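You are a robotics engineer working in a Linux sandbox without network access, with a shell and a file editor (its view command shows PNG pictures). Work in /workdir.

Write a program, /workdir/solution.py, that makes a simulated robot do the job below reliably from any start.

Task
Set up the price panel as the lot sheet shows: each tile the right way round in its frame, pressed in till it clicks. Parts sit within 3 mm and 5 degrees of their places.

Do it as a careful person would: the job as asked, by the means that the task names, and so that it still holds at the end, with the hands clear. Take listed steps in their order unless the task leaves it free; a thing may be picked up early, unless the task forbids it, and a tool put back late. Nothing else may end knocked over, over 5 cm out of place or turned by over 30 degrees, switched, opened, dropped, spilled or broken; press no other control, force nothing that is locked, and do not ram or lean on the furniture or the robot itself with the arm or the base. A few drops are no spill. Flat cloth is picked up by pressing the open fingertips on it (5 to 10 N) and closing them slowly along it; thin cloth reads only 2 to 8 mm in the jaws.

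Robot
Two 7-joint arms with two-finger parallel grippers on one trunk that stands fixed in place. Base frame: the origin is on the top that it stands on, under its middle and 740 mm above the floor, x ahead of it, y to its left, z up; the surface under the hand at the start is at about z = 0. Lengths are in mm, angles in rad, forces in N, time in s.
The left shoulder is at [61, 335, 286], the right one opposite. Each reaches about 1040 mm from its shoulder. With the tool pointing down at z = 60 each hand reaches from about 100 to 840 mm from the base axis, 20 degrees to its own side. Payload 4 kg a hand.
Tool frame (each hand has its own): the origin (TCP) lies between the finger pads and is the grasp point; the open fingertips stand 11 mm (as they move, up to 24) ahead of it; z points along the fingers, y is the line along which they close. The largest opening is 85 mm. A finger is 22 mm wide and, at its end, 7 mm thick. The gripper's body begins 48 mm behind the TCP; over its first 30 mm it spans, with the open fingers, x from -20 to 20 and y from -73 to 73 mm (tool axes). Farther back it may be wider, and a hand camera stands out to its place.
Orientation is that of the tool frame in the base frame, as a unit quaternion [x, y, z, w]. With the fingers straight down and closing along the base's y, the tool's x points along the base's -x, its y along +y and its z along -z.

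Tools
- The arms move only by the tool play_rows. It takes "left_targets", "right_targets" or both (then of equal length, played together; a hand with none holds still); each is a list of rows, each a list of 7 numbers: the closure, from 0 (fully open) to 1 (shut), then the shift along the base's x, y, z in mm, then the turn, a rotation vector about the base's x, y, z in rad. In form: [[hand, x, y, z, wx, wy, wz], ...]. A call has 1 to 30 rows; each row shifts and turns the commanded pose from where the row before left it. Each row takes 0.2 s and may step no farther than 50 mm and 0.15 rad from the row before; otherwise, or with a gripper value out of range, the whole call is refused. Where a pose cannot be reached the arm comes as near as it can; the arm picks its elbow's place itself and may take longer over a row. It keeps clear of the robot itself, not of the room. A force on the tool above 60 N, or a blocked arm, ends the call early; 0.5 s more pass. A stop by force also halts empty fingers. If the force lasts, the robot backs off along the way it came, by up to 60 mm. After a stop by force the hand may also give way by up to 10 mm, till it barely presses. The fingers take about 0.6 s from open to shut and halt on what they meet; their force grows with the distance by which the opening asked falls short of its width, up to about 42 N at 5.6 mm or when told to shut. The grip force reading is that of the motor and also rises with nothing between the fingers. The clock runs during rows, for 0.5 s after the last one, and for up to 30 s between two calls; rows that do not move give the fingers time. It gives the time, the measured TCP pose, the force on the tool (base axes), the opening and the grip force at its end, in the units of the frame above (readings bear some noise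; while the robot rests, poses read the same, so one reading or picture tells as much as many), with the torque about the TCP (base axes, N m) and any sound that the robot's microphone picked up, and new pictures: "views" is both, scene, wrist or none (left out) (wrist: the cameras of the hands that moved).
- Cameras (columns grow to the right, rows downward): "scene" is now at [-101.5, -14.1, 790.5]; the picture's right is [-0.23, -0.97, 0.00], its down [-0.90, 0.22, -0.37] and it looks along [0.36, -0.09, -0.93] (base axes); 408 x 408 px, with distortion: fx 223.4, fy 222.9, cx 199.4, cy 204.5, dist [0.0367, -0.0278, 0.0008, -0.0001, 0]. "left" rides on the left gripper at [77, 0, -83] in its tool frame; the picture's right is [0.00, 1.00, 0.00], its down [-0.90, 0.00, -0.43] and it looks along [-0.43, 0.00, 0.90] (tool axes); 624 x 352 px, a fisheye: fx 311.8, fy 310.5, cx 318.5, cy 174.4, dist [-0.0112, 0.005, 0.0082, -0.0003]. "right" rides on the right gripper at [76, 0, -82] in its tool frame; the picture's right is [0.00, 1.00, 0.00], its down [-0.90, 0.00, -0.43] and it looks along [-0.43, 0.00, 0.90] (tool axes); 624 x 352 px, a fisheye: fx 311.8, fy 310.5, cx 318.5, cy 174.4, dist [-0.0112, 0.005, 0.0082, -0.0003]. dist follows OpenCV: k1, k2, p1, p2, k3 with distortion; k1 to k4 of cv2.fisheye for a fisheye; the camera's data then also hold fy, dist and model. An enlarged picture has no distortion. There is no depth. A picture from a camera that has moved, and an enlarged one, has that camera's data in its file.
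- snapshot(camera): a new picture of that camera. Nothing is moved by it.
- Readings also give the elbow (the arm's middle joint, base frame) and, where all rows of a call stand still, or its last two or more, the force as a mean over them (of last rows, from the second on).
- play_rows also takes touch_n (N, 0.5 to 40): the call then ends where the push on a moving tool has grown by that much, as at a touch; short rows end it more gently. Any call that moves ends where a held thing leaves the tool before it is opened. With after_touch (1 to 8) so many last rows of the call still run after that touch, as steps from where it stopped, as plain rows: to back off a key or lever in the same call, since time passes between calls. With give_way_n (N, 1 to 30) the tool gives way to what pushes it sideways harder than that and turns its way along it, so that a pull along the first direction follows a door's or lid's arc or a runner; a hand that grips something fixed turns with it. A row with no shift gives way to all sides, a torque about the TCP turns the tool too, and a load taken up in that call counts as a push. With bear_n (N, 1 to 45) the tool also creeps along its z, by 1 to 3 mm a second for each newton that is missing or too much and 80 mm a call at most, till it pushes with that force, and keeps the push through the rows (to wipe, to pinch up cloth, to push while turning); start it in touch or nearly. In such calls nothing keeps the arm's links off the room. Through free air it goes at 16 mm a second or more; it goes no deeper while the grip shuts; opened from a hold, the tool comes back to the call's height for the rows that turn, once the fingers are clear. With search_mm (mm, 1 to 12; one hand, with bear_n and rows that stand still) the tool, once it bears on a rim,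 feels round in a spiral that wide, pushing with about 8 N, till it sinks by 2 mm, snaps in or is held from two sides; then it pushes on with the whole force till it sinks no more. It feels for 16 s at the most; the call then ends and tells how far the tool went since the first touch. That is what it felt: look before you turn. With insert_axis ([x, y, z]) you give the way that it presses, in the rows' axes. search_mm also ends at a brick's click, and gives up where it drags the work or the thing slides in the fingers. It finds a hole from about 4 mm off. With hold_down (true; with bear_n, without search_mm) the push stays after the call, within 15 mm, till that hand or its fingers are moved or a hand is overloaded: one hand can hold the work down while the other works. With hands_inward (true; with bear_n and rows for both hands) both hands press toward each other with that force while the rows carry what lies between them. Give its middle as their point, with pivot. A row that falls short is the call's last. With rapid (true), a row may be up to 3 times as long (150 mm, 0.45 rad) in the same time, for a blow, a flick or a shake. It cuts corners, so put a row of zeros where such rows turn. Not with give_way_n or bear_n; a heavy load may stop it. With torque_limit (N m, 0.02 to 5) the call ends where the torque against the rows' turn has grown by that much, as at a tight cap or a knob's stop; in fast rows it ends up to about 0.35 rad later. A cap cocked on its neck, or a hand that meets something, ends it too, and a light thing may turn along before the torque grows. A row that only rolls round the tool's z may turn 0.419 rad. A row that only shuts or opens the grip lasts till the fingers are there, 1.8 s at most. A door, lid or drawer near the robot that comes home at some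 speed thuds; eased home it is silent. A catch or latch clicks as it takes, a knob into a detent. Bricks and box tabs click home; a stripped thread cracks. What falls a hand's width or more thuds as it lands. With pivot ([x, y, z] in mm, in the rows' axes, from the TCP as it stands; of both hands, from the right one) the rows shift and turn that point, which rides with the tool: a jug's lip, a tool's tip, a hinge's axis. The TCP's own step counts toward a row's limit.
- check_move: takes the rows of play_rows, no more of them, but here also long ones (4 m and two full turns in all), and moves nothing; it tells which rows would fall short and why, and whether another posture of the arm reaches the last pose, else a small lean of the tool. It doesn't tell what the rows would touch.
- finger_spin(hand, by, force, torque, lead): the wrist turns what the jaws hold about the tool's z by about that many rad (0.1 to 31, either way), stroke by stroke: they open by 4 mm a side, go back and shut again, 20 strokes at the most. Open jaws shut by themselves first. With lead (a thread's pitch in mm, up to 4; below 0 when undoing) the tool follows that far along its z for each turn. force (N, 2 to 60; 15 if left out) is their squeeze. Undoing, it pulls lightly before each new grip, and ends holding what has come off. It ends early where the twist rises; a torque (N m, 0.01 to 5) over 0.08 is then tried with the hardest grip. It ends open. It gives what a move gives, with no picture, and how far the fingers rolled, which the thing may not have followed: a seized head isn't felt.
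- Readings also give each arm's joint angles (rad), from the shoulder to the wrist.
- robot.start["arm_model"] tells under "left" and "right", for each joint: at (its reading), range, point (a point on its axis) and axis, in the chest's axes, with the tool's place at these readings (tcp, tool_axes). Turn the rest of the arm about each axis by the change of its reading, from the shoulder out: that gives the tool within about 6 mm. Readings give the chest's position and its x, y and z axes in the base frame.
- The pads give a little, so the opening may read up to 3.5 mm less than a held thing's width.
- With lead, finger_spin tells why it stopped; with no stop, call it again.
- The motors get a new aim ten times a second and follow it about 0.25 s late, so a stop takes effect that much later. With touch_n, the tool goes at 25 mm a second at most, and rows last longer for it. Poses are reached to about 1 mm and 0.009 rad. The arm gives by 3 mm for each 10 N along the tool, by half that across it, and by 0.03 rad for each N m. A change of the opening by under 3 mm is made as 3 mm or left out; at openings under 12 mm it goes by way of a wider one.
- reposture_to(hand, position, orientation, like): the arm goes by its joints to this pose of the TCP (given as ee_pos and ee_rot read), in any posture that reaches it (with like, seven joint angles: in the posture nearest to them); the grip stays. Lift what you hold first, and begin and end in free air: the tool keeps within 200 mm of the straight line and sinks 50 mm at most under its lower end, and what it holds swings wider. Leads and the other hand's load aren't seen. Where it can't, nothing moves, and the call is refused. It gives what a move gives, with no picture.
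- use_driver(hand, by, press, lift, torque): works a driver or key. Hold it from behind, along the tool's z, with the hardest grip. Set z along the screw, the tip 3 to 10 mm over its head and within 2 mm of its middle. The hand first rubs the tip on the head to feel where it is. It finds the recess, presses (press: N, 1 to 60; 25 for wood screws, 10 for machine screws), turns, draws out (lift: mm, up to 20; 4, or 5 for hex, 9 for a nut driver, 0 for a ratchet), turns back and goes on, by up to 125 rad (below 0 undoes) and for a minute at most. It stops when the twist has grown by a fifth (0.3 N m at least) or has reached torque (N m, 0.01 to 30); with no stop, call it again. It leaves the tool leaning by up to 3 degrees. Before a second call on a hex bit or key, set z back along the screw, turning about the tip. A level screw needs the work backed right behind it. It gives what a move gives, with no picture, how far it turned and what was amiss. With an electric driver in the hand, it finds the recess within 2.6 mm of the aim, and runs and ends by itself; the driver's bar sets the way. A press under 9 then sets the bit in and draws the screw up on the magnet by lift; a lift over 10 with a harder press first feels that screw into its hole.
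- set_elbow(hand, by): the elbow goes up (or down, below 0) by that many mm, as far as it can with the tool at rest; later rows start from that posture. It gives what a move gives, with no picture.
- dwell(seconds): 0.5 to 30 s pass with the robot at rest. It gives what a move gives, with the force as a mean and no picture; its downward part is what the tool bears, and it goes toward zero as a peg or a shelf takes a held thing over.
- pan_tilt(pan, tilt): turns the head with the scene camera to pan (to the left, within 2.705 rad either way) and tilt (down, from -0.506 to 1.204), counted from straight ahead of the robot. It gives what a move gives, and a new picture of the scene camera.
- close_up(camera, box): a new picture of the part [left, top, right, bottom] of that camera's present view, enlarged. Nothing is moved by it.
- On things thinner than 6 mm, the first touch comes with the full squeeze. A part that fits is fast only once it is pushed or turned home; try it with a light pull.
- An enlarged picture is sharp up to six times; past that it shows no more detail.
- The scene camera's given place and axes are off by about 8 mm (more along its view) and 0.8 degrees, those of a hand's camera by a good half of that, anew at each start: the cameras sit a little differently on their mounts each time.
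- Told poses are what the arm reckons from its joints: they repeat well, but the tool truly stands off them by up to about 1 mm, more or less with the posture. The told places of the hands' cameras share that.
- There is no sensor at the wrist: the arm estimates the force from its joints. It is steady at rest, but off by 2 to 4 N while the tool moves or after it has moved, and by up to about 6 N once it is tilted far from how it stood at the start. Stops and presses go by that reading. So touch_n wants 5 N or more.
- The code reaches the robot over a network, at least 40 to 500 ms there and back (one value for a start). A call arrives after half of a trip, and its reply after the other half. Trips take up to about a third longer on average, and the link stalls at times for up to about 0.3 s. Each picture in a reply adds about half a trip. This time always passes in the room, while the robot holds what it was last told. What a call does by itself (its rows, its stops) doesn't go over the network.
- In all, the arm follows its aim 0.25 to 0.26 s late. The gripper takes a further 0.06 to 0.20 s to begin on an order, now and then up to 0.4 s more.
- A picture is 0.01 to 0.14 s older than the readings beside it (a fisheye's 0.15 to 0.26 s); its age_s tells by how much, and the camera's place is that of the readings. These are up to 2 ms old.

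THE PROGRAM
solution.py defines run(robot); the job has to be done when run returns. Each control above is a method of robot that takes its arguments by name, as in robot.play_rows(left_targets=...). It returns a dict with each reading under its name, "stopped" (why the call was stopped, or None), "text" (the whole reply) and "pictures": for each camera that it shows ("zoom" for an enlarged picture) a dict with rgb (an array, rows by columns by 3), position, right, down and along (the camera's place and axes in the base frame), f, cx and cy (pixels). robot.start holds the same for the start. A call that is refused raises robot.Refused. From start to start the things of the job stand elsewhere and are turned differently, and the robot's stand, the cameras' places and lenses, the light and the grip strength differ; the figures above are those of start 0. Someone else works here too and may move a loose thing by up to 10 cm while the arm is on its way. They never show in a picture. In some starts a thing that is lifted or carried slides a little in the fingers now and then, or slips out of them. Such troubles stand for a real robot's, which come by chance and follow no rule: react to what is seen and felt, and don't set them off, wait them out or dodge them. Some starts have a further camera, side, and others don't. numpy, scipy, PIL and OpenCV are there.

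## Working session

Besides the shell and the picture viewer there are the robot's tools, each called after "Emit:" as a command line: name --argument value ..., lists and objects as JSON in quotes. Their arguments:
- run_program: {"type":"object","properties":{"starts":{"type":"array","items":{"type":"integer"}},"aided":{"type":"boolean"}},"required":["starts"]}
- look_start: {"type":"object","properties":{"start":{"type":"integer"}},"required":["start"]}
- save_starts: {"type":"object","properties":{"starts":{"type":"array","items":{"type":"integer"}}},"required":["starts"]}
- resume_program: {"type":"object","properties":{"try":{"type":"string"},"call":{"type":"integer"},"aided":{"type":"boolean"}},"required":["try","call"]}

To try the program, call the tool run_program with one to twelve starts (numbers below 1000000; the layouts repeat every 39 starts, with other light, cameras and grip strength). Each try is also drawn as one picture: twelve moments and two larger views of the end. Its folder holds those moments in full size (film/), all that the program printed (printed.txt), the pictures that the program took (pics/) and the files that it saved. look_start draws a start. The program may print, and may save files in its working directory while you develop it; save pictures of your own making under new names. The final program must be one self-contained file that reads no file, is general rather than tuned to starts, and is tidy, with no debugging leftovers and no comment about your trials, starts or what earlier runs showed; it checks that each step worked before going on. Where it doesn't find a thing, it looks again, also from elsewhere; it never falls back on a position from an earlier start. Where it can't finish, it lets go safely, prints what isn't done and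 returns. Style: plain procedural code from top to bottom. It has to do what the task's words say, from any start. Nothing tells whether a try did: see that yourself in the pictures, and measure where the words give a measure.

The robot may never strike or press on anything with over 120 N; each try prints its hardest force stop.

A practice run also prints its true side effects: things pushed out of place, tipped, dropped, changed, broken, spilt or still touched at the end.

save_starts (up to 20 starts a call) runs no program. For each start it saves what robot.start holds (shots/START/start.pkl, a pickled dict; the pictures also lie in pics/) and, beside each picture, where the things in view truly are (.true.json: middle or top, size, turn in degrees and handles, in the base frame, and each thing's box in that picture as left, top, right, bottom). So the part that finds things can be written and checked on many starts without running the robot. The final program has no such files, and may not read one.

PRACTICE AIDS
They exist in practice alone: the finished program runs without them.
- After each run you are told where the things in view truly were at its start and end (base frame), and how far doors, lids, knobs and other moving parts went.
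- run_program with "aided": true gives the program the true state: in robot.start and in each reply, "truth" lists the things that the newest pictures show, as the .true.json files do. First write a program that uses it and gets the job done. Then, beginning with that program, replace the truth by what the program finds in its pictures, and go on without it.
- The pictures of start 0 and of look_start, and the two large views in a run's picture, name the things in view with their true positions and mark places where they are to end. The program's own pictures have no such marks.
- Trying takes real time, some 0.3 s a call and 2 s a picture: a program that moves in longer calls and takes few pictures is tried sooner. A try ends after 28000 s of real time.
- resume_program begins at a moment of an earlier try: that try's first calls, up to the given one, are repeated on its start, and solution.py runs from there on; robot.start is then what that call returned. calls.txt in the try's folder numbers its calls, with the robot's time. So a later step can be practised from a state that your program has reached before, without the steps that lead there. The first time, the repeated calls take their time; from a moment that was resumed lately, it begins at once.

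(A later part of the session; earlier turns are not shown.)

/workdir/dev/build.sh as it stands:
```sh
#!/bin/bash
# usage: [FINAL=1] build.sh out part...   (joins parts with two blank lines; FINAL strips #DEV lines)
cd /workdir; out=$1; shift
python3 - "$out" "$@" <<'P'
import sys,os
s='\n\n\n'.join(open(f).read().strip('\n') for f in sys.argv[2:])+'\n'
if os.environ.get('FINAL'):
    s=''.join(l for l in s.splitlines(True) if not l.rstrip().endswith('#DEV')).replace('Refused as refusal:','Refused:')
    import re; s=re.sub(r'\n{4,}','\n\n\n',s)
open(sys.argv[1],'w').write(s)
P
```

```bash
cd /workdir && cp solution.py dev/solution_dev_017.py && FINAL=1 dev/build.sh solution.py dev/parts/[0-9]* && python -c "import ast;ast.parse(open('solution.py').read())" && wc solution.py && sed -n 1,520p solution.py
```

```text
  1947  10330 102516 solution.py
"""Set up the price panel as the lot sheet shows.

The hand cameras are calibrated on the panel, the lot sheet is read, and the tiles are found by
their print. Each tile is then picked up, measured in the jaws against its frame, set in and
pressed home. Lengths are in mm, angles in rad; a pose is a 4 x 4 matrix in the base frame.
"""
import base64
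from collections import Counter
from functools import lru_cache
from types import SimpleNamespace

import cv2
import numpy as np
from scipy import ndimage
from scipy.spatial.transform import Rotation

HANDS = ("left", "right")

# Tiles: width, height and colour of the face. A tile's pose is that of the middle of its face.
TILE_THICKNESS = 11.0
TILES = {
    "MERLUZA": (164, 34, "black"), "LUBINA": (164, 34, "black"), "EUR/kg": (54, 46, "black"),
    "EXTRA": (46, 34, "green"),
    **{word: (105, 24, "white") for word in ("FAO 27", "FAO 34", "SALVAJE", "ANZUELO", "FRESCO")},
    **{digit: (30, 46, "yellow") for digit in "123579"},
}

# The panel: its pose is that of the middle of its floor. Frames: x, y, width, height.
PANEL_SIZE = (250, 236)
PANEL_FLOOR = 8.0
RIM_TOP = 11.0
SEATED_TOP = PANEL_FLOOR + TILE_THICKNESS
FRAMES = [
    (-29, 68, 164, 34), (88, 68, 46, 34),
    (-58.5, 21, 105, 24), (58.5, 21, 105, 24), (-58.5, -21, 105, 24), (58.5, -21, 105, 24),
    (-96, -76, 30, 46), (-58, -76, 30, 46), (-6, -76, 30, 46), (32, -76, 30, 46), (84, -76, 54, 46),
]

# The lot sheet leans on a stand and bears an enlarged picture of the finished panel.
SHEET_SIZE = (420, 193, 265)
SHEET_LEAN = np.radians(60)
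SHEET_PICTURE_AT = (-62, -27, 123)
SHEET_PICTURE_SCALE = 1.079

# A face has to match its print this well before it is gripped: a 5 on its head is much like a 9.
TRUE_LIKENESS = 0.93

CARRY_HEIGHT = 43.0
PRINT_PX_PER_MM = 3


# ---------------------------------------------------------------- geometry

def make_pose(position=(0, 0, 0), turn=(0, 0, 0)):
    pose = np.eye(4)
    pose[:3, :3] = Rotation.from_rotvec(turn).as_matrix()
    pose[:3, 3] = position
    return pose


def flat_pose(x, y, z, yaw):
    return make_pose((x, y, z), (0, 0, yaw))


def yaw_of(pose):
    return np.arctan2(pose[1, 0], pose[0, 0])


def at_height(pose, height):
    return flat_pose(*pose[:2, 3], height, yaw_of(pose))


def shifted(pose, by):
    return make_pose(by) @ pose


def carry(pose, points):
    """Points given in a pose's frame (or in that of each of several poses), in the outer frame."""
    shift = pose[:3, 3] if pose.ndim == 2 else pose[:, None, :3, 3]
    return np.asarray(points, float) @ pose[..., :3, :3].swapaxes(-1, -2) + shift


def pose_step(start, end):
    """The shift and the rotation vector, in base axes, that lead from one pose to another."""
    turn = Rotation.from_matrix(end[:3, :3] @ start[:3, :3].T).as_rotvec()
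    return end[:3, 3] - start[:3, 3], turn


def corners(width, height):
    return np.array([[-1, 1, 0], [1, 1, 0], [1, -1, 0], [-1, -1, 0]]) * [width / 2, height / 2, 0]


def raster(width, height, px_per_mm=1.0):
    """The points of a face, laid out like the pixels of a picture of it."""
    xs = (np.arange(round(width * px_per_mm)) + 0.5) / px_per_mm - width / 2
    ys = height / 2 - (np.arange(round(height * px_per_mm)) + 0.5) / px_per_mm
    x, y = np.meshgrid(xs, ys)
    return np.stack([x, y, np.zeros_like(x)], -1)


def solve(residuals, sigmas, tolerance, rounds=6):
    """Robust least squares for small corrections that are expected to lie within sigmas."""
    sigmas = np.asarray(sigmas, float)
    x = np.zeros(len(sigmas))
    for _ in range(rounds):
        error = residuals(x * sigmas)
        jacobian = np.stack([(residuals((x + 1e-3 * unit) * sigmas) - error) / 1e-3
                             for unit in np.eye(len(x))], 1)
        spread = max(tolerance, 1.5 * np.median(np.abs(error)))
        weight = min(1.0, 60 / len(error)) / (spread ** 2 + error ** 2) / (1 + (error / spread / 3) ** 2)
        x -= np.linalg.solve(jacobian.T @ (weight[:, None] * jacobian) + np.eye(len(x)),
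                             jacobian.T @ (weight * error) + x)
    return x * sigmas, residuals(x * sigmas)


# ---------------------------------------------------------------- pictures

def make_view(picture, mount):
    """A picture with its camera's pose, corrected by the calibrated mount."""
    pose = make_pose(picture["position"])
    axes = np.array([picture["right"], picture["down"], picture["along"]]).T
    pose[:3, :3] = Rotation.from_matrix(axes).as_matrix()
    rgb = np.asarray(picture["rgb"], np.float32)
    fisheye = picture["dist"] if picture.get("model") == "fisheye" else None
    return SimpleNamespace(
        pose=pose @ mount, rgb=rgb, grey=rgb[..., :2].mean(2), size=np.array(rgb.shape[1::-1]),
        focal=np.array([picture["f"], picture.get("fy", picture["f"])]), fisheye=fisheye,
        centre=np.array([picture["cx"], picture["cy"]]) - (0.5 if fisheye is None else 0.7))


def project(view, points):
    local = (points - view.pose[:3, 3]) @ view.pose[:3, :3]
    if view.fisheye is None:
        return view.centre + view.focal * local[..., :2] / np.maximum(local[..., 2:], 1e-3)
    radius = np.hypot(local[..., 0], local[..., 1]) + 1e-9
    angle = np.arctan2(radius, local[..., 2])
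    bent = angle * np.polyval([*view.fisheye[::-1], 1], angle ** 2)
    return view.centre + view.focal * local[..., :2] * (bent / radius)[..., None]


def in_picture(view, pixels, border=2):
    return ((pixels > border) & (pixels < view.size - 1 - border)).all(-1)


def sample(image, pixels):
    pixels = np.clip(pixels, -9, 9999).astype(np.float32)
    return cv2.remap(image, pixels[..., 0], pixels[..., 1], cv2.INTER_CUBIC)


def px_per_mm(view, pose):
    """How finely the view resolves a face at this pose, in its worse direction."""
    pixels = project(view, carry(pose, [[0, 0, 0], [1, 0, 0], [0, 1, 0]]))
    return np.linalg.svd(pixels[1:] - pixels[0], compute_uv=False)[1]


# ---------------------------------------------------------------- prints and their edges

@lru_cache(maxsize=None)
def print_mask(name):
    data = np.frombuffer(base64.b64decode(PRINTS[name]), np.uint8)
    return cv2.imdecode(data, cv2.IMREAD_GRAYSCALE).astype(np.float32) / 255


@lru_cache(maxsize=None)
def template(name, blur=0.5):
    """A face at 1 px per mm, bright where it is light."""
    ink = cv2.GaussianBlur(print_mask(name), (0, 0), blur * PRINT_PX_PER_MM)
    ink = cv2.resize(ink, None, fx=1 / PRINT_PX_PER_MM, fy=1 / PRINT_PX_PER_MM,
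                     interpolation=cv2.INTER_AREA)
    return 1 - ink if name in TILES and TILES[name][2] in ("white", "yellow") else ink


@lru_cache(maxsize=None)
def print_edges(name):
    """Points on the edges of a print, with normals that point to the lighter side."""
    ink = cv2.GaussianBlur(print_mask(name), (0, 0), 1.0)
    down, right = np.gradient(ink)
    rows, columns = np.nonzero((np.abs(ink - 0.5) < 0.2) & (np.hypot(down, right) > 0.25))
    pick = np.resize(np.random.default_rng(0).permutation(len(rows)), 500 if name in TILES else 1200)
    at = rows[pick], columns[pick]
    slope = np.stack([right[at], -down[at], np.zeros(len(pick))], 1)
    steepness = np.linalg.norm(slope, axis=1, keepdims=True)
    normals = slope / steepness
    points = raster(*np.array(ink.shape[::-1]) / PRINT_PX_PER_MM, PRINT_PX_PER_MM)[at]
    points += normals * (0.5 - ink[at])[:, None] / steepness / PRINT_PX_PER_MM
    dark_ink = name in TILES and TILES[name][2] in ("white", "yellow")
    return points, -normals if dark_ink else normals


def border_edges(width, height, spacing=2.0):
    """Points on the border of a rectangle, with outward normals."""
    points, normals = [], []
    ring = corners(width, height)
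    for start, end in zip(ring, np.roll(ring, -1, 0)):
        length = np.linalg.norm(end - start)
        along = (end - start) / length
        steps = np.arange(3, length - 3, spacing)[:, None]
        points.append(start + steps * along)
        normals.append(np.tile([-along[1], along[0], 0], (len(steps), 1)))
    return np.vstack(points), np.vstack(normals)


def panel_edges(view, pose, filled):
    """The outline and the lettering of the panel and of its tiles, as far as the view may show them.

    filled names the tile in each frame that has one; None stands for a tile that is not seated.
    """
    border, outward = border_edges(*PANEL_SIZE)
    eye = carry(np.linalg.inv(pose), view.pose[:3, 3])
    # A side that faces the camera fades into its shadow about half way down.
    border[((eye - border) * outward).sum(1) > 0, 2] = -PANEL_FLOOR / 2
    points, normals = map(np.vstack, zip(print_edges("panel"), (border, outward)))
    heights = np.linspace(0, TILE_THICKNESS + 2, 4)[:, None, None]
    sight = points + (eye - points) * (heights - points[:, 2:]) / (eye[2] - points[:, 2:])
    small_print = (np.abs(points[:, :2]) < [120, 80]).all(1)
    bare, parts = ~small_print | (np.linalg.norm(eye - points, axis=1) < 230), []
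    for slot, name in filled.items():
        x, y, width, height = FRAMES[slot]
        bare &= (np.abs(sight[..., :2] - [x, y]) > [width / 2 + 2, height / 2 + 2]).any(2).all(0)
        if name:
            parts.append((print_edges(name)[0][:80] + [x, y, TILE_THICKNESS], print_edges(name)[1][:80]))
    return tuple(map(np.vstack, zip((points[bare], normals[bare]), *parts)))


def sheet_edges():
    """The outline, the heading and the light tiles in the sheet's picture of the panel."""
    points, normals = print_edges("panel")
    heading = points[:, 1] > 90
    parts = [(points[heading], normals[heading]), border_edges(*PANEL_SIZE)]
    for x, y, width, height in FRAMES:
        if all(kind[2] in ("white", "yellow") for kind in TILES.values() if kind[:2] == (width, height)):
            border, outward = border_edges(width, height, 4.0)
            parts.append((border + [x, y, 0], -outward))
    return np.vstack([p for p, _ in parts]) * SHEET_PICTURE_SCALE, np.vstack([n for _, n in parts])


def measure_edges(view, pose, edges, reach):
    """Finds the edges within reach of where the pose puts them.

    Returns a function of (view, pose) that gives their distances in mm, and which of them were found.
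    """
    points, normals = edges
    steps = np.linspace(-reach, reach, 25)
    pixels = project(view, carry(pose, points[:, None] + steps[:, None] * normals[:, None]))
    slope = np.gradient(ndimage.gaussian_filter1d(sample(view.grey, pixels), 1.0, mode="nearest"), axis=1)
    best = np.argmax(slope * (1 - 0.4 * (steps / reach) ** 2), 1)
    row = np.arange(len(points))
    for _ in range(3):
        best = np.clip(best, 1, 23)
        best += np.argmax([slope[row, best + k] for k in (-1, 0, 1)], 0) - 1
    found = (best > 1) & (best < 23) & in_picture(view, pixels).all(1)
    best = np.clip(best, 1, 23)
    before, peak, after = (slope[row, best + k] for k in (-1, 0, 1))
    found &= (peak >= before) & (peak >= after)
    found &= peak > max(0.3, 0.2 * np.percentile(peak[found], 75) if found.any() else 0)
    offset = steps[best] + reach / 12 * 0.5 * (before - after) / np.minimum(before - 2 * peak + after, -1e-6)
    points, normals, offset = points[found], normals[found], offset[found]
    spots = points + offset[:, None] * normals
    seen = project(view, carry(pose, spots))
    across = project(view, carry(pose, spots + 0.1 * normals)) - seen
    along = project(view, carry(pose, spots + 0.1 * np.cross(normals, [0, 0, 1]))) - seen
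    gauge = along[:, ::-1] * [1, -1]
    gauge *= 0.1 / ((gauge * across).sum(1, keepdims=True) + 1e-12)

    def distances(other_view, other_pose):
        return ((project(other_view, carry(other_pose, points)) - seen) * gauge).sum(1)

    return distances, found


def fit_pose(view, pose, edges, sigmas, reaches=(2.5, 1.5, 1.0), slack=0.0):
    """Moves a face, by about sigmas at most in its own axes, till its edges meet the picture's.

    Returns the pose and which points of the edges agree with it, given so much slack each.
    """
    guess, pixel = pose, 1 / px_per_mm(view, pose)
    for reach in reaches:
        distances, agree = measure_edges(view, pose, edges, max(reach, 1.8 * pixel))
        if agree.sum() < 30:
            return guess, np.zeros_like(agree)
        # The last unknown is how much the light parts seem to swell.
        x, error = solve(lambda x: distances(view, guess @ make_pose(x[:3], x[3:6])) - x[6],
                         [*sigmas, 0.3], 0.05 + 0.1 * pixel)
        pose = guess @ make_pose(x[:3], x[3:6])
        agree[agree.copy()] = np.abs(error) < 0.25 + 0.35 * pixel + np.broadcast_to(slack, agree.shape)[agree]
    return pose, agree


def match(view, pose, pattern, search, scale=1.0):
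    """The best correlation of a pattern with the picture near a pose, and the pose where it is."""
    height, width = pattern.shape
    pixels = project(view, carry(pose, raster(width + 2 * search, height + 2 * search) * scale))
    grey = cv2.GaussianBlur(view.grey, (0, 0), max(0.3, 0.4 * px_per_mm(view, pose)))
    scores = cv2.matchTemplate(sample(grey, pixels), pattern, cv2.TM_CCOEFF_NORMED)
    _, score, _, (column, row) = cv2.minMaxLoc(np.nan_to_num(scores))
    pose = pose @ make_pose(((column - search) * scale, (search - row) * scale, 0))
    inside = in_picture(view, project(view, carry(pose, corners(width, height) * 0.9 * scale)), 0).all()
    return score * inside, pose


def read_face(view, pose, size, search=1, scale=1.0):
    """Which tile of this size the face at the pose is: name, score and lead over the next best."""
    blur = float(np.clip(round(1.4 / px_per_mm(view, pose)) / 2, 0.5, 2.0))
    scores = sorted((match(view, pose, template(name, blur)[2:-2, 2:-2], search, scale)[0], name)
                    for name, kind in TILES.items() if kind[:2] == tuple(size))
    return scores[-1][1], scores[-1][0], scores[-1][0] - (scores[-2][0] if len(scores) > 1 else 0)


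# ---------------------------------------------------------------- finding things in a picture

def plan_view(view, height, step=2.0, radius=800):
    """The picture laid out on a level plane: colours, the plane's points and where it is seen."""
    eye = view.pose[:3, 3]
    radius = step * round(min(radius, 2.2 * (eye[2] - height)) / step)
    points = raster(2 * radius, 2 * radius, 1 / step) + [eye[0], eye[1], height]
    pixels = project(view, points)
    return sample(view.rgb, pixels), points, in_picture(view, pixels)


def blobs(mask, least, most):
    count, labels, stats, _ = cv2.connectedComponentsWithStats(mask.astype(np.uint8), connectivity=4)
    for index in range(1, count):
        if least <= stats[index, cv2.CC_STAT_AREA] <= most:
            yield labels == index


def blue_patches(view, height):
    """The hulls, on a level plane, of the patches that have the panel's deep blue."""
    rgb, points, seen = plan_view(view, height, 3.0, 1000)
    red, green, blue = np.moveaxis(cv2.GaussianBlur(rgb, (0, 0), 0.7), -1, 0)
    mask = seen & (blue > 1.55 * np.maximum(red, green) + 8) & (green - red < 0.25 * (blue - red))
    mask = cv2.morphologyEx(mask.astype(np.uint8), cv2.MORPH_CLOSE, np.ones((3, 3), np.uint8))
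    for blob in blobs(mask, 500, 60000):
        yield cv2.convexHull(points[blob][:, :2].astype(np.float32))


def blue_boards(view, mounting, scale):
    """Poses, in all four turns, at which a board of the panel's shape would fit a blue patch.

    mounting is the pose of the board's face over a spot on the table.
    """
    height = mounting[2, 3]
    for hull in blue_patches(view, height):
        if len(hull) < 4:
            continue
        quad = cv2.approxPolyN(hull, 4)[0][::-1]
        seen = project(view, np.c_[quad, np.full(4, height)])
        pixel = 1 / px_per_mm(view, make_pose((*quad.mean(0), height)))
        for quarter in range(4):
            ring = np.roll(quad, quarter, 0)
            side = ring[1] - ring[0] + ring[2] - ring[3]
            spot = flat_pose(*ring.mean(0), 0, np.arctan2(side[1], side[0])) @ make_pose((*-mounting[:2, 3], 0))

            def face(x):
                return spot @ flat_pose(x[0], x[1], 0, x[2]) @ mounting

            def misfit(x):
                outline = project(view, carry(face(x), corners(*PANEL_SIZE) * scale))
                return (outline - np.roll(seen, quarter, 0)).ravel() * pixel

            x, error = solve(misfit, [100, 100, 0.7], 8.0)
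            if np.median(np.abs(error)) < 18:
                yield face(x)


def find_board(view, mounting, scale, last):
    """Finds the panel, or the sheet's picture of it, by its heading. Returns the face's pose or None."""
    heading, to_heading = template("panel", 1.0)[3:26, 60:190], make_pose((0, 103.5 * scale, 0))
    best_score, best = 0.55, None
    for guess in [*blue_boards(view, mounting, scale), *([] if last is None else [last])]:
        for turn in (-0.08, -0.04, 0, 0.04, 0.08):
            turned = guess.copy()
            turned[:3, :3] = make_pose(turn=(0, 0, turn))[:3, :3] @ guess[:3, :3]
            score, at = match(view, turned @ to_heading, heading, 22, scale)
            if score > best_score:
                best_score, best = score, at @ np.linalg.inv(to_heading)
    return best


PICTURE_ON_SHEET = make_pose(SHEET_PICTURE_AT, (SHEET_LEAN, 0, 0))

# How far a fit may shift and turn a face, in the face's own axes.
ON_TABLE = (6, 6, 0.01, 1e-4, 1e-4, 0.1)
NEARLY_ON_TABLE = (6, 6, 3, 0.01, 0.01, 0.05)
LOOSELY_ON_TABLE = (8, 8, 8, 0.015, 0.015, 0.1)
ANY_WAY = (8, 8, 8, 0.2, 0.15, 0.1)


def clear_of_gripper(view, pixels):
    """Whether these pixels of a hand camera lie outside the part that its own fingers may hide."""
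    across, down = np.moveaxis((pixels - view.centre) / view.focal, -1, 0)
    return in_picture(view, pixels, 8) & (down < 0.05 + 0.4 * np.maximum(np.abs(across) - 0.42, 0))


def edge_contrast(view, pose, points, normals):
    """From -1 to 1 for each edge point: how clearly the picture is lighter on the side of its normal."""
    apart = max(0.6, 0.7 / px_per_mm(view, pose)) * normals
    light, dark = (sample(view.grey, project(view, carry(pose, points + side))) for side in (apart, -apart))
    return np.tanh(12 * (light - dark) / (light + dark + 10))


def on_outline(points):
    return np.abs(points[:, :2] / PANEL_SIZE).max(1) > 0.499


def fit_panel(view, pose, sigmas, filled):
    """The panel's pose from its edges, or None unless most agree: across, along and in the lettering."""
    points, normals = panel_edges(view, pose, filled)
    shifts = raster(19, 19).reshape(-1, 1, 3)
    scores = edge_contrast(view, pose, points[::3] + shifts, normals[::3]).sum(1)
    pose, agree = fit_pose(view, pose @ make_pose(shifts[scores.argmax(), 0]), (points, normals), sigmas,
                           (3, 2, 1.5), 0.7 * (points[:, 2] != 0))
    agree &= edge_contrast(view, pose, points[None], normals)[0] > 0.3
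    shown = clear_of_gripper(view, project(view, carry(pose, points)))
    groups = shown & np.vstack([np.abs(normals[:, :2].T) > 0.7, ~on_outline(points)])
    confirmed, expected = (groups & agree).sum(1), groups.sum(1)
    if agree.sum() < 130 or confirmed[:2].sum() < 50 or (confirmed < 0.5 * expected - 4).any():
        return None
    return pose if np.linalg.eigvalsh(np.cov(points[agree, :2].T))[0] > 18 ** 2 else None


def find_panel(view, last, sigmas, filled):
    """The panel's pose, near the last one or anywhere else in the view, or None."""
    pose = None if last is None else fit_panel(view, last, sigmas, filled)
    guess = find_board(view, make_pose((0, 0, PANEL_FLOOR)), 1.0, last) if pose is None else None
    if guess is None:
        return pose
    points, normals = panel_edges(view, guess, filled)
    outline = on_outline(points)
    guess, _ = fit_pose(view, guess, (points[outline], normals[outline]), sigmas, (12, 6))
    return fit_panel(view, guess, sigmas, filled)


def find_sheet_picture(view, last):
    pose = find_board(view, PICTURE_ON_SHEET, SHEET_PICTURE_SCALE, last)
    if pose is None:
        return None
    pose, agree = fit_pose(view, pose, sheet_edges(), (10, 10, 10, 0.04, 0.1, 0.1), (10, 6, 3, 2))
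    return pose if agree.sum() > 500 else None


def tile_blobs(view):
    """Patches on the table that may be tiles: colour, middle, likely turns and extent."""
    rgb, points, seen = plan_view(view, TILE_THICKNESS, 2.0, 700)
    level = rgb.mean(2)
    plain = seen & (np.ptp(rgb, axis=2) < 0.25 * level) & (level > 50)
    if plain.sum() < 2000:
        return
    rgb = rgb / np.median(rgb[plain], 0)
    red, green, blue = np.moveaxis(rgb, -1, 0)
    level = rgb.mean(2)
    coarse = np.where(plain, level, 1.0)[::6, ::6]
    table = cv2.resize(ndimage.median_filter(coarse, 15), level.shape[::-1])
    yellow = (red > 1.5 * blue + 0.15) & (green > 1.3 * blue + 0.1)
    masks = {
        "yellow": yellow,
        "green": (green > 1.35 * red + 0.05) & (green > 1.1 * blue),
        "white": (rgb.min(2) > 1.2 * table) & ~yellow,
        "black": rgb.max(2) < 0.55 * table,
    }
    for colour, mask in masks.items():
        mask = cv2.morphologyEx((mask & seen).astype(np.uint8), cv2.MORPH_CLOSE, np.ones((3, 3), np.uint8))
        areas = [w * h / 4 for w, h, kind in TILES.values() if kind == colour]
        for blob in blobs(mask, 0.25 * min(areas), 3.5 * max(areas)):
            (x, y), extent, angle = cv2.minAreaRect(points[blob][:, :2].astype(np.float32))
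            if max(extent) < 260:
                yield colour, np.array([x, y]), np.radians(angle), extent


def fit_tile(view, name, pose, sigmas=ON_TABLE, reaches=(2.5, 1.5, 1.0)):
    """Refines a tile's pose and reads it there. Returns a record or None."""
    pose, agree = fit_pose(view, pose, print_edges(name), sigmas, reaches)
    read, score, lead = read_face(view, pose, TILES[name][:2])
    if agree.mean() < 0.3 or score < 0.6:
        return None
    return SimpleNamespace(name=read, pose=pose, score=score, sure=score > 0.8 and lead > 0.08)


def best_of(tiles):
    return max(filter(None, tiles), key=lambda tile: tile.score, default=None)


def identify(view, colour, middle, angle, extent):
    """The tile that a patch shows, or None."""
    guesses = []
    for name, (width, height, kind) in TILES.items():
        if kind != colour or max(extent) < 0.6 * max(width, height):
            continue
        excess = (np.sort(extent) - np.sort([width, height])).max()
        search = int(np.clip(excess / 2 + 7, 7, 45))
        pattern = template(name, 1.0)[1:-1, 1:-1]
        for quarter in range(4):
            if width > 100 and (extent[0] > extent[1]) == (quarter % 2 == 1):
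                continue
            for turn in (-0.05, 0, 0.05) if width > 100 else (-0.2, 0, 0.2):
                pose = flat_pose(*middle, TILE_THICKNESS, angle + quarter * np.pi / 2 + turn)
                guesses.append((*match(view, pose, pattern, search), name))
    guesses.sort(key=lambda guess: -guess[0])
    return best_of(fit_tile(view, name, pose) for score, pose, name in guesses[:3] if score > 0.45)


# ---------------------------------------------------------------- the arms: model and planning

CAMERA_IN_TOOL = make_pose((77, 0, -83), (0, -0.444, 0)) @ make_pose(turn=(0, 0, np.pi / 2))
HAND_DOWN = make_pose(turn=(0, np.pi, 0))
PARKED = np.array([0, 0, 0, 0.4, 0, 1.5])

# Balls (x, y, z, radius) that stand for the head's mast, and for a hand in its tool frame.
MAST_BALLS = np.array(
    [(0, 0, 15, 52)]
    + [(x, y, 90, 18) for x in range(-105, 61, 15) for y in (-14, 14)]
    + [(5 - 0.19 * z, 0, z, 22) for z in range(100, 680, 20)]
    + [(-110, 0, 700, 50), (-110, 0, 780, 70)], float)
HAND_BALLS = np.array([(0, -52, -63, 22), (0, 52, -63, 22), (0, -25, -65, 22), (0, 25, -65, 22),
                       (0, 0, -110, 42), (77, 0, -95, 28), (50, 0, -125, 25),
                       (0, 0, -160, 48), (0, 0, -210, 46), (0, 0, -260, 48)], float)
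LINK_BALLS = 13
BODY_MARGIN = 14.0
```

```bash
cd /workdir && sed -n 520,1060p solution.py
```

```text
def arm_chain(start, hand):
    model = start["arm_model"][hand]
    chest = make_pose(start["chest position"])
    chest[:3, :3] = np.array(start["chest axes"]).T
    tool = make_pose(model["tcp"])
    tool[:3, :3] = Rotation.from_matrix(np.array(model["tool_axes"]).T).as_matrix()
    axes = np.array(model["axis"]) @ chest[:3, :3].T
    return SimpleNamespace(at=np.array(model["at"]), limits=np.array(model["range"]), tool=chest @ tool,
                           points=carry(chest, model["point"]),
                           axes=axes / np.linalg.norm(axes, axis=1, keepdims=True))


def forward(chain, joints):
    """For each row of joint angles: the tool's pose, and the joints' points and axes."""
    joints = np.atleast_2d(joints)
    frame = np.tile(np.eye(4), (len(joints), 1, 1))
    points, axes = np.zeros((2, len(joints), 7, 3))
    for j, (point, axis) in enumerate(zip(chain.points, chain.axes)):
        points[:, j] = frame[:, :3, :3] @ point + frame[:, :3, 3]
        axes[:, j] = frame[:, :3, :3] @ axis
        twist = np.zeros((4, 4))
        twist[:3, :3] = np.cross(np.eye(3), axis)
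        twist[:3, 3] = -twist[:3, :3] @ point
        angle = (joints[:, j] - chain.at[j])[:, None, None]
        frame = frame @ (np.eye(4) + np.sin(angle) * twist + (1 - np.cos(angle)) * (twist @ twist))
    return frame @ chain.tool, points, axes


def inverse(chain, poses, seeds, rounds=22, margin=0.07):
    """Joint angles near the seeds that reach the poses, and which of them do."""
    joints, miss = np.array(seeds, float), np.ones(len(seeds))
    low, high = chain.limits[:, 0] + margin, chain.limits[:, 1] - margin
    low[3] += 0.15
    for _ in range(rounds):
        busy = miss > 3e-4
        if not busy.any():
            break
        tool, points, axes = forward(chain, joints[busy])
        turn = Rotation.from_matrix(poses[busy, :3, :3] @ tool[:, :3, :3].transpose(0, 2, 1)).as_rotvec()
        error = np.hstack([(poses[busy, :3, 3] - tool[:, :3, 3]) / 300, turn])
        jacobian = np.concatenate([np.cross(axes, tool[:, None, :3, 3] - points) / 300, axes], 2)
        square = jacobian.transpose(0, 2, 1) @ jacobian + 0.002 * np.eye(6)
        step = (jacobian @ np.linalg.solve(square, error[..., None]))[..., 0]
        joints[busy] += step / np.maximum(1, np.abs(step).max(1, keepdims=True) / 0.6)
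        joints[:, ::2] = (joints[:, ::2] + np.pi) % (2 * np.pi) - np.pi
        joints[:, 1::2] = np.clip(joints[:, 1::2], low[1::2], high[1::2])
        miss[busy] = np.abs(error).max(1)
    return joints, (miss < 0.003) & ((joints >= low) & (joints <= high)).all(1)


def joints_of(rig, hand):
    return np.array(rig.reading[hand + "_joint angles"], float)


def parked_joints(rig, hand):
    return np.r_[PARKED, joints_of(rig, hand)[6].clip(-2.9, 2.9)]


def tool_pose(rig, hand):
    return make_pose(rig.reading[hand + "_ee_pos"],
                     Rotation.from_quat(rig.reading[hand + "_ee_rot"]).as_rotvec())


def gap_of(rig, hand):
    return rig.reading[hand + "_finger_gap"]


def other(hand):
    return HANDS[1 - HANDS.index(hand)]


def tip_length(opening):
    """How far the fingertips stand ahead of the TCP."""
    return np.sqrt(57 ** 2 - (opening / 2 - 6) ** 2) - 32.8


def arm_balls(rig, hand, joints, opening):
    """Balls along the links, the hand and the fingers, for each row of joint angles."""
    tool, points, _ = forward(rig.chain[hand], joints)
    shoulder, elbow, wrist = points[:, 1, None], points[:, 3, None], points[:, 5, None]
    links = np.concatenate([shoulder + np.linspace(0.2, 1, 7)[:, None] * (elbow - shoulder),
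                            elbow + np.linspace(1 / 6, 1, 6)[:, None] * (wrist - elbow)], 1)
    fingers = [ball for side in (-1, 1) for ball in (
        (0, side * (opening / 2 + 18), -28, 20), (0, side * (opening / 2 + 5), -3, 14))]
    local = np.vstack([HAND_BALLS, fingers])
    radii = np.r_[np.linspace(62, 48, LINK_BALLS), local[:, 3]]
    return np.concatenate([links, carry(tool, local[:, :3])], 1), radii, tool


def column_balls(rig, hand):
    x, y, _ = rig.chain[hand].points[0]
    return np.array([(x, y, z, 48 if z < 200 else 60) for z in range(10, 291, 35)])


def robot_balls(rig, hand, other_joints):
    """All of the robot but this hand's own arm."""
    centres, radii, _ = arm_balls(rig, other(hand), other_joints, 85)
    return np.vstack([MAST_BALLS, column_balls(rig, other(hand)), np.c_[centres[0], radii]])


def ball_gap(centres, radii, balls):
    flat = centres.reshape(-1, 3)
    square = (flat ** 2).sum(1)[:, None] - 2 * flat @ balls[:, :3].T + (balls[:, :3] ** 2).sum(1)
    gap = (np.sqrt(np.maximum(square, 0)) - balls[:, 3]).min(1)
    return (gap.reshape(centres.shape[:2]) - radii).min(1)


def sheet_gap(rig, points):
    """How far points lie outside the wedge of the lot sheet and its stand."""
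    if rig.sheet is None:
        return points[..., 2] - SHEET_SIZE[2] - 10
    x, y, z = np.moveaxis(carry(np.linalg.inv(rig.sheet), points), -1, 0)
    front = z * np.cos(SHEET_LEAN) - (y + SHEET_SIZE[1] / 2 + 3) * np.sin(SHEET_LEAN)
    profile = np.max([front, z - SHEET_SIZE[2], y - SHEET_SIZE[1] / 2], 0)
    side = np.abs(x) - SHEET_SIZE[0] / 2
    return np.where((profile > 0) & (side > 0), np.hypot(profile, side), np.maximum(profile, side))


def work_area(rig):
    """The outward normals and the offsets of the sides of the area that the job takes up."""
    hull = cv2.convexHull(np.array(rig.spots, np.float32))[:, 0]
    sides = np.roll(hull, -1, 0) - hull
    normals = sides[:, ::-1] * [1, -1] / np.linalg.norm(sides, axis=1, keepdims=True)
    return normals, (normals * hull).sum(1)


def clearance(rig, hand, joints, opening, other_joints, floor=None):
    """For each row of joint angles, the room left to the robot, the sheet, the table and the wall.

    A wall may stand behind the sheet, so on that side the arm stays over the work area.
    With floor, the fingertips and a held tile have to stay that high, too.
    """
    centres, radii, tool = arm_balls(rig, hand, joints, opening)
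    table = (centres[..., 2] - radii)[:, :-4].min(1) - SEATED_TOP
    if floor is not None:
        tips = [(x, side * opening / 2, tip_length(opening)) for x in (-11, 11) for side in (-1, 1)]
        ahead = carry(tool, np.vstack([tips, rig.load[hand]]))
        table = np.minimum(table, 4 * (ahead[..., 2].min(1) - floor))
        centres, radii = np.concatenate([centres, ahead], 1), np.r_[radii, np.full(ahead.shape[1], 3)]
    own = slice(LINK_BALLS - 1, None)
    upper_arm = np.linalg.norm(centres[:, own, None] - centres[:, None, :5], axis=3) - radii[:5]
    normals, offsets = work_area(rig)
    walled = normals @ rig.sheet[:2, 1] > 0.6 if rig.sheet is not None else np.ones(len(normals), bool)
    leeway = np.where(walled, np.where(np.arange(len(radii)) < LINK_BALLS - 2, 55, 115)[:, None], 230)
    body = np.minimum(ball_gap(centres, radii, robot_balls(rig, hand, other_joints)),
                      ball_gap(centres[:, own], radii[own], column_balls(rig, hand)))
    return np.min([
        table,
        2 * (body - BODY_MARGIN),
        (sheet_gap(rig, centres) - radii).min(1) - 4,
        (upper_arm.min(2) - radii[own]).min(1),
        (offsets + leeway - centres[..., :2] @ normals.T).min((1, 2)),
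    ], 0)


def postures(rig, hand, poses, opening, rise=0.0, floor=None):
    """For each tool pose the handiest posture and its cost, which is infinite where there is none.

    With rise, the pose that much higher has to be within reach as well, and its posture is given.
    """
    chain, poses = rig.chain[hand], np.array(poses)
    best, cost = np.zeros((len(poses), 7)), np.full(len(poses), np.inf)
    reach = poses[:, :3, 3] - 309.5 * poses[:, :3, 2] - chain.points[1]
    near = np.nonzero(np.abs(np.linalg.norm(reach, axis=1) - 490) < 250)[0]
    if not len(near):
        return best, cost
    swings = np.array([(0, 0.5), (0.35, 0.5), (-0.35, 0.5), (0.8, 0.6), (-0.8, 0.6), (1.4, 0.7), (-1.4, 0.7)])
    which = np.repeat(near, len(swings))
    swing, lean = np.tile(swings, (len(near), 1)).T
    seeds = np.tile([0, 0, 0, 1.6, 0, 1.0, 0], (len(which), 1))
    seeds[:, 0] = chain.axes[0, 2] * np.arctan2(reach[which, 1], reach[which, 0]) + swing
    seeds[:, 1], seeds[:, 2] = lean, swing
    tool, _, axes = forward(chain, seeds)
    seeds[:, 6] = np.arctan2((np.cross(tool[:, :3, 0], poses[which, :3, 0]) * axes[:, 6]).sum(1),
                             (tool[:, :3, 0] * poses[which, :3, 0]).sum(1))
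    joints, good = inverse(chain, poses[which], seeds)
    stages = [joints]
    if rise:
        joints, also = inverse(chain, shifted(poses[which], (0, 0, rise)), joints, 8)
        good &= also & (np.abs(joints - stages[0]).max(1) < 0.9)
        stages.append(joints)
    costs = np.full(len(joints), np.inf)
    if good.any():
        stages = np.array(stages)[:, good]
        parked = parked_joints(rig, other(hand))
        room = np.min([clearance(rig, hand, stage, opening, parked, floor) for stage in stages], 0)
        slack = np.minimum(stages - chain.limits[:, 0], chain.limits[:, 1] - stages).min((0, 2))
        costs[good] = (np.abs(joints[good] - joints_of(rig, hand)).max(1) * 0.25 + np.abs(swing[good]) * 0.5
                       + np.clip(1 - room / 40, 0, 1) * 2 + np.clip(1 - slack / 0.3, 0, 1) * 2
                       + np.where(room > 0, 0, np.inf))
    costs = costs.reshape(len(near), -1)
    best[near] = joints.reshape(len(near), -1, 7)[np.arange(len(near)), costs.argmin(1)]
    cost[near] = costs.min(1)
    return best, cost


def way_checker(rig, hand, start, goal):
    """A test of whether a straight move of the joints, on the way from start to goal, is free."""
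    ends, opening, other_joints = np.array([start, goal]), gap_of(rig, hand), joints_of(rig, other(hand))
    room_at_ends = clearance(rig, hand, ends, opening, other_joints, SEATED_TOP)

    def free(a, b):
        way = np.linspace(a, b, int(np.abs(b - a)[:6].max() / 0.04 + abs(b - a)[6] / 0.15) + 2)
        wanted = (room_at_ends - 3 + 25 * np.abs(way[:, None] - ends).max(2)).min(1).clip(None, 22)
        return (clearance(rig, hand, way, opening, other_joints, SEATED_TOP) >= wanted).all()

    return free


def plan_carry(rig, hand, goal):
    """Postures that lead to the goal and keep the held tile level and low, or None."""
    chain, in_hand, start = rig.chain[hand], rig.in_hand[hand], joints_of(rig, hand)
    free, random = way_checker(rig, hand, start, goal), np.random.default_rng(0)
    for attempt, count in enumerate([1, 2, 3, 4] + 40 * [6, 9]):
        bow = random.normal(0, [1, 0.7, 1, 1, 1, 0.7, 3]) * 0.06 * np.sqrt(max(0, attempt - 5))
        seeds = np.linspace(start, goal, count + 1) + np.sin(np.linspace(0, np.pi, count + 1))[:, None] * bow
        tiles = forward(chain, seeds)[0] @ in_hand
        heights = np.linspace(tiles[0, 2, 3], tiles[-1, 2, 3], count + 1)
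        level = np.array([at_height(tile, height) for tile, height in zip(tiles, heights)])
        route, good = inverse(chain, level @ np.linalg.inv(in_hand), seeds)
        route = np.array([start, *route[1:-1][good[1:-1]], goal])
        halfway = forward(chain, (route[:-1] + route[1:]) / 2)[0] @ in_hand
        low = halfway[:, 2, 3].max() < heights.max() + 12 + attempt
        if low and all(free(a, b) for a, b in zip(route, route[1:])):
            return list(route[1:])
    return None


def plan_path(rig, hand, goal):
    """Postures that lead to the goal by straight moves of the joints, or None."""
    chain, start = rig.chain[hand], joints_of(rig, hand)
    free = way_checker(rig, hand, start, goal)
    if free(start, goal):
        return [goal]
    # Grow a tree from each end, upward at first, till the two can be joined.
    trees = [[[start]], [[goal]]]
    for tree, end in zip(trees, (start, goal)):
        for height in (40, 100, 200, 300):
            raised, good = inverse(chain, shifted(forward(chain, end)[0], (0, 0, height)), [tree[-1][-1]], 10)
            if good[0] and free(tree[-1][-1], raised[0]):
                tree.append(tree[-1] + [raised[0]])
    pairs = sorted(((a, b) for a in trees[0] for b in trees[1]), key=lambda pair: len(pair[0]) + len(pair[1]))
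    route = next((a + b[::-1] for a, b in pairs if free(a[-1], b[-1])), None)
    low, high = chain.limits[:, 0] + 0.1, chain.limits[:, 1] - 0.1
    for attempt in range(0 if route else 1500):
        grown, waiting = trees[attempt % 2], trees[1 - attempt % 2]
        aim = start + rig.random.random(7) * (goal - start) + rig.random.normal(0, 0.5, 7)
        branch = min(grown, key=lambda way: np.abs(way[-1] - aim).sum())
        step = np.clip(aim, low, high) - branch[-1]
        aim = branch[-1] + step * min(1, 0.7 / np.abs(step).max())
        if free(branch[-1], aim):
            grown.append(branch + [aim])
            facing = min(waiting, key=lambda way: np.abs(way[-1] - aim).sum())
            if free(aim, facing[-1]):
                route = (grown[-1] + facing[::-1])[::1 if attempt % 2 == 0 else -1]
                break
    if not route:
        return None
    path, at = [], 0
    while at < len(route) - 1:
        at = next(k for k in range(len(route) - 1, at, -1) if k == at + 1 or free(route[at], route[k]))
        path.append(route[at])
    return path


# ---------------------------------------------------------------- the arms: moving

def remember(rig, reply):
    rig.reading = {**rig.reading, **reply}
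    rig.slipped |= "left the tool" in (reply["stopped"] or "")
    rig.clicked |= any(sound in reply["text"] for sound in ("heard: snap", "heard: click"))
    return reply


def move_joints(rig, hand, joints, splits=2):
    """Moves the joints straight to a posture, in halves if that is refused. Returns whether they did."""
    start, pose = joints_of(rig, hand), forward(rig.chain[hand], joints)[0][0]
    try:
        reply = remember(rig, rig.robot.reposture_to(
            hand=hand, position=pose[:3, 3].tolist(), like=joints.tolist(),
            orientation=Rotation.from_matrix(pose[:3, :3]).as_quat().tolist()))
    except rig.robot.Refused:
        halves = (start + joints) / 2, joints
        return splits > 0 and all(move_joints(rig, hand, half, splits - 1) for half in halves)
    return not reply["stopped"] and np.abs(joints_of(rig, hand) - joints).max() < 0.8


def travel(rig, hand, goal):
    """Takes the arm through free air to a posture. Returns whether it got there."""
    chain = rig.chain[hand]
    path = None if rig.in_hand[hand] is None else plan_carry(rig, hand, goal)
    path = path or plan_path(rig, hand, goal)
    for waypoint in path or []:
        start = joints_of(rig, hand)
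        places = forward(chain, np.linspace(start, waypoint, 9))[0][:, :3, 3]
        bow = np.linalg.norm(places - np.linspace(places[0], places[-1], 9), axis=1).max()
        parts = np.linspace(start, waypoint, int(np.sqrt(bow / 60)) + 2)[1:]
        if not all(move_joints(rig, hand, joints) for joints in parts):
            return False
    return np.linalg.norm(tool_pose(rig, hand)[:3, 3] - forward(chain, goal)[0][0, :3, 3]) < 10


def play(rig, hand, rows, **options):
    rows = [[float(rig.closure[hand]), *map(float, row)] for row in rows]
    return remember(rig, rig.robot.play_rows(**{hand + "_targets": rows}, **options))


def glide(rig, hand, target, stride=30.0, **options):
    """Moves the tool in a straight line."""
    shift, turn = pose_step(tool_pose(rig, hand), target)
    count = int(min(29, max(np.linalg.norm(shift) / stride, np.linalg.norm(turn) / 0.12))) + 1
    return play(rig, hand, [np.r_[shift, turn] / count] * count, **options)


def settle(rig, hand, target, within=0.5):
    """Glides to a pose and takes out what the motors leave over. Returns whether it is near."""
    for _ in range(3):
        stopped = glide(rig, hand, target)["stopped"]
        shift, turn = pose_step(tool_pose(rig, hand), target)
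        miss = max(np.linalg.norm(shift), 80 * np.linalg.norm(turn))
        if stopped or miss < within:
            break
    return not stopped and miss < 2.0


def lift(rig, hand, by):
    return glide(rig, hand, shifted(tool_pose(rig, hand), (0, 0, by)))


def touch_down(rig, hand, depth):
    """Lowers the tool gently by this much at most. Returns whether it met something."""
    return bool(glide(rig, hand, shifted(tool_pose(rig, hand), (0, 0, -depth)), 2.0, touch_n=8)["stopped"])


def set_opening(rig, hand, opening):
    closure = float(np.clip(1 - opening / 85, 0, 1))
    if closure != rig.closure[hand]:
        rig.closure[hand] = closure
        play(rig, hand, [np.zeros(6)])


def park(rig, hand):
    """Stands the arm upright, out of the other's way."""
    goal = parked_joints(rig, hand)
    now, then = arm_balls(rig, hand, [joints_of(rig, hand), goal], 85)[0]
    return np.linalg.norm(now - then, axis=1).max() < 50 or travel(rig, hand, goal)


def go_to(rig, hand, goal):
    """Parks the other arm and takes this one to a posture. Returns whether it got there."""
    if not park(rig, other(hand)):
        park(rig, hand)
        park(rig, other(hand))
    rig.active = hand
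    return travel(rig, hand, goal)


def make_rig(robot):
    """All that is known about the robot and the table."""
    chain = {hand: arm_chain(robot.start, hand) for hand in HANDS}
    return SimpleNamespace(
        robot=robot, reading=dict(robot.start), chain=chain, active=None, clicked=False, slipped=False,
        random=np.random.default_rng(0), mount={hand: np.eye(4) for hand in HANDS},
        closure={hand: 0.0 for hand in HANDS}, in_hand={hand: None for hand in HANDS},
        load={hand: np.zeros((0, 3)) for hand in HANDS}, panel=None, sheet=None, tiles={}, seated={},
        clicked_in=set(), setbacks=Counter(), detours=Counter(),
        spots=[spot[:2] for hand in HANDS for spot in (chain[hand].points[1], chain[hand].tool[:3, 3])])


# ---------------------------------------------------------------- what lies on the table

def frame_pose(panel, slot):
    """Where the face of a tile lies once it is seated in this frame."""
    return panel @ make_pose((*FRAMES[slot][:2], TILE_THICKNESS))


def filled_frames(rig):
    """The seated tile for each frame that has one, and None for a frame with a loose tile over it."""
    middles = np.reshape([tile.pose[:3, 3] for tile in rig.tiles.values()], (-1, 3))
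    loose = carry(np.linalg.inv(rig.panel), middles)[:, :2]
    covered = [slot for slot, frame in enumerate(FRAMES) if (np.abs(loose - frame[:2]) < frame[2:]).all(1).any()]
    return {**dict.fromkeys(covered), **rig.seated}


def things_gap(rig, points, but):
    """How far each set of points stays from the panel and from all tiles but the named one."""
    boxes = [(at_height(rig.panel, RIM_TOP), PANEL_SIZE)]
    boxes += [(tile.pose, TILES[name][:2]) for name, tile in rig.tiles.items() if name != but]
    boxes += [(frame_pose(rig.panel, slot), FRAMES[slot][2:]) for slot in rig.seated]
    gaps = []
    for pose, size in boxes:
        local = carry(np.linalg.inv(pose), points)
        beside = (np.abs(local[..., :2]) - np.divide(size, 2)).max(-1)
        gaps.append(np.maximum(beside, 4 * local[..., 2]).min(-1))
    return np.min(gaps, 0)


def footprint(name, pose):
    """Points on the table under a tile's outline."""
    return carry(pose, border_edges(*TILES[name][:2], 6.0)[0]) * [1, 1, 0]


def is_known(rig, name):
    return name in rig.tiles and rig.tiles[name].sure


def note_tile(rig, tile):
    """Enters a sighting, unless it is a doubtful one of a tile or a place that is known better."""
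    if tile is None or tile.name in rig.seated.values():
        return
    rivals = [known for known in rig.tiles.values() if known.name == tile.name
              or np.linalg.norm(known.pose[:3, 3] - tile.pose[:3, 3]) < 10]
    if tile.sure or not any(known.sure for known in rivals):
        for known in rivals:
            if known.name != tile.name and known.sure is not None:
                del rig.tiles[known.name]
        rig.tiles[tile.name] = tile
    if tile.sure:
        rig.spots.append(tile.pose[:2, 3])


def note_tiles(rig, view):
    """Enters the tiles that the view shows on the table."""
    for colour, middle, angle, extent in tile_blobs(view):
        spot = np.array([[*middle, TILE_THICKNESS]])
        on_panel = (np.abs(carry(np.linalg.inv(rig.panel), spot)[0, :2]) < np.divide(PANEL_SIZE, 2)).all()
        if not on_panel and passes_sheet(rig, view.pose[:3, 3], spot)[0]:
            note_tile(rig, identify(view, colour, middle, angle, extent))


def locate_tile(rig, view, name, guess, search, turns):
    """Finds a tile near a guess, be it on the table or on top of something. Returns a record or None."""
    pattern = template(name, 1.0)[1:-1, 1:-1]
    matches = [match(view, guess @ flat_pose(0, 0, 0, turn), pattern, search) for turn in turns]
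    eye, tiles = view.pose[:3, 3], []
    for _, pose in sorted(matches, key=lambda found: -found[0])[:1 + len(turns) // 20]:
        ray = (pose[:3, 3] - eye) / (pose[2, 3] - eye[2])
        flat, *higher = (flat_pose(*(eye + ray * (height - eye[2])), yaw_of(pose))
                         for height in (TILE_THICKNESS, 17, 23, 29))
        tile = fit_tile(view, name, flat)
        if tile is None or not tile.sure or things_gap(rig, footprint(name, tile.pose), name) < -1.5:
            fits = [fit_tile(view, name, start, ANY_WAY, (4, 2.5, 1.5, 1)) for start in (pose, *higher)]
            tile = best_of([tile, *fits])
        if tile and tile.name == name and 5 < tile.pose[2, 3] < 45:
            tiles.append(tile)
    tile = best_of(tiles)
    raised = tile and abs(tile.pose[2, 3] - TILE_THICKNESS) > 0.1
    if tile and (raised or tile.score < TRUE_LIKENESS):
        zoom = close_up(rig, view, carry(tile.pose, corners(*TILES[name][:2])), 10)
        tile = fit_tile(zoom, name, tile.pose, ANY_WAY if raised else ON_TABLE, (2.5, 1.5, 1, 1))
    return tile if tile and tile.name == name and tile.score >= TRUE_LIKENESS else None


# ---------------------------------------------------------------- looking

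def snapshot(rig, hand):
    """A picture from a hand's camera, with the parts of the robot that may hide things in it."""
    remember(rig, rig.robot.dwell(seconds=0.5))
    reply = rig.robot.snapshot(camera=hand)
    view = make_view(reply["pictures"][hand], rig.mount[hand])
    centres, radii, _ = arm_balls(rig, hand, joints_of(rig, hand), gap_of(rig, hand))
    apart = np.linalg.norm(centres[0] - view.pose[:3, 3], axis=1) > radii + 25
    view.hand = hand
    view.balls = np.vstack([robot_balls(rig, hand, joints_of(rig, other(hand))), column_balls(rig, hand),
                            np.c_[centres[0], radii][apart]])
    return view


def close_up(rig, view, points, border=8):
    """An enlarged picture of the part of the hand camera's present view that holds the points."""
    pixels = project(view, points)
    middle = (pixels.min(0) + pixels.max(0)) / 2
    half = np.minimum(np.maximum(np.ptp(pixels, axis=0) / 2 + border, 40), view.size / 2 - 1)
    middle = np.clip(middle, half, view.size - 1 - half)
    box = [int(value) for value in (*(middle - half), *(middle + half))]
    return make_view(rig.robot.close_up(camera=view.hand, box=box)["pictures"]["zoom"], rig.mount[view.hand])


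def passes_sheet(rig, eyes, points):
    if rig.sheet is None:
        return np.ones(len(points - eyes), bool)
    return sheet_gap(rig, eyes + np.linspace(0, 1, 30)[:, None, None] * (points - eyes)).min(0) > 0


def passes_balls(balls, eyes, points):
    eyes, lines = np.broadcast_arrays(eyes, points - eyes)
    to_balls = balls[:, :3] - eyes[:, None]
    along = ((to_balls * lines[:, None]).sum(2) / (lines ** 2).sum(1)[:, None]).clip(0, 1)
    return (np.linalg.norm(to_balls - along[..., None] * lines[:, None], axis=2) > balls[:, 3]).all(1)


def well_seen(rig, view, points):
    """Whether a tile at each of these points would show whole and large enough to be read."""
    eye = view.pose[:3, 3]
    fineness = view.focal[0] * (eye[2] - points[:, 2]) / ((points - eye) ** 2).sum(1)
    return ((fineness > 0.48) & in_picture(view, project(view, points), 35) & passes_sheet(rig, eye, points)
            & passes_balls(view.balls + [0, 0, 0, 10], eye, points))


def look_at(rig, face, distance, earlier, hands=HANDS):
    """Brings a camera before a face, placed unlike in the earlier views. Returns its view or None."""
    cameras, costs = [], []
    for lean in (0, 0.3, 0.6, 0.9):
        for bearing in np.arange(8 if lean else 1) * np.pi / 4:
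            side = make_pose(turn=(lean * np.cos(bearing), lean * np.sin(bearing), 0))
            for roll in np.arange(8) * np.pi / 4:
                aim = face @ side @ flat_pose(0, 0, 0, roll)
                for stretch in (1.0, 1.3):
                    cameras.append(aim @ make_pose((0, 0, distance * stretch), (np.pi - 0.1, 0, 0)))
                    costs.append(2.5 * lean + 4 * (stretch - 1))
    cameras, costs = np.array(cameras), np.array(costs) + rig.random.uniform(0, 0.2, len(costs))
    for view in earlier:
        apart = Rotation.from_matrix(view.pose[:3, :3].T @ cameras[:, :3, :3]).magnitude()
        away = np.linalg.norm(cameras[:, :3, 3] - view.pose[:3, 3], axis=1) / distance
        costs += 4 * np.clip(1 - apart / 1.4, 0, 1) + 4 * np.clip(1 - away / 0.6, 0, 1)
    eyes, target, choices = cameras[:, :3, 3], carry(face, [[0, 0, 12]]), []
    for hand in hands:
        balls = np.vstack([robot_balls(rig, hand, parked_joints(rig, other(hand))), column_balls(rig, hand)])
        clear = passes_balls(balls + [0, 0, 0, 12], eyes, target) & passes_sheet(rig, eyes, target)
        if clear.any():
            joints, efforts = postures(rig, hand, cameras[clear] @ np.linalg.inv(CAMERA_IN_TOOL), 85, floor=60)
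            totals = costs[clear] + efforts + 1.0 * (hand != rig.active)
            choices += [(totals[k], hand, joints[k]) for k in np.argsort(totals)[:3] if totals[k] < np.inf]
    for _, hand, joints in sorted(choices, key=lambda choice: choice[0])[:3]:
        if go_to(rig, hand, joints):
            set_opening(rig, hand, 85)
            earlier.append(snapshot(rig, hand))
            return earlier[-1]
    return None


def note_panel(rig, pose):
    if pose is not None:
        rig.panel = at_height(pose, PANEL_FLOOR)
        rig.spots.append(pose[:2, 3])
    return pose is not None


def sees_panel(rig, view):
    """Whether the view shows the panel. If so, its pose is brought up to date."""
```

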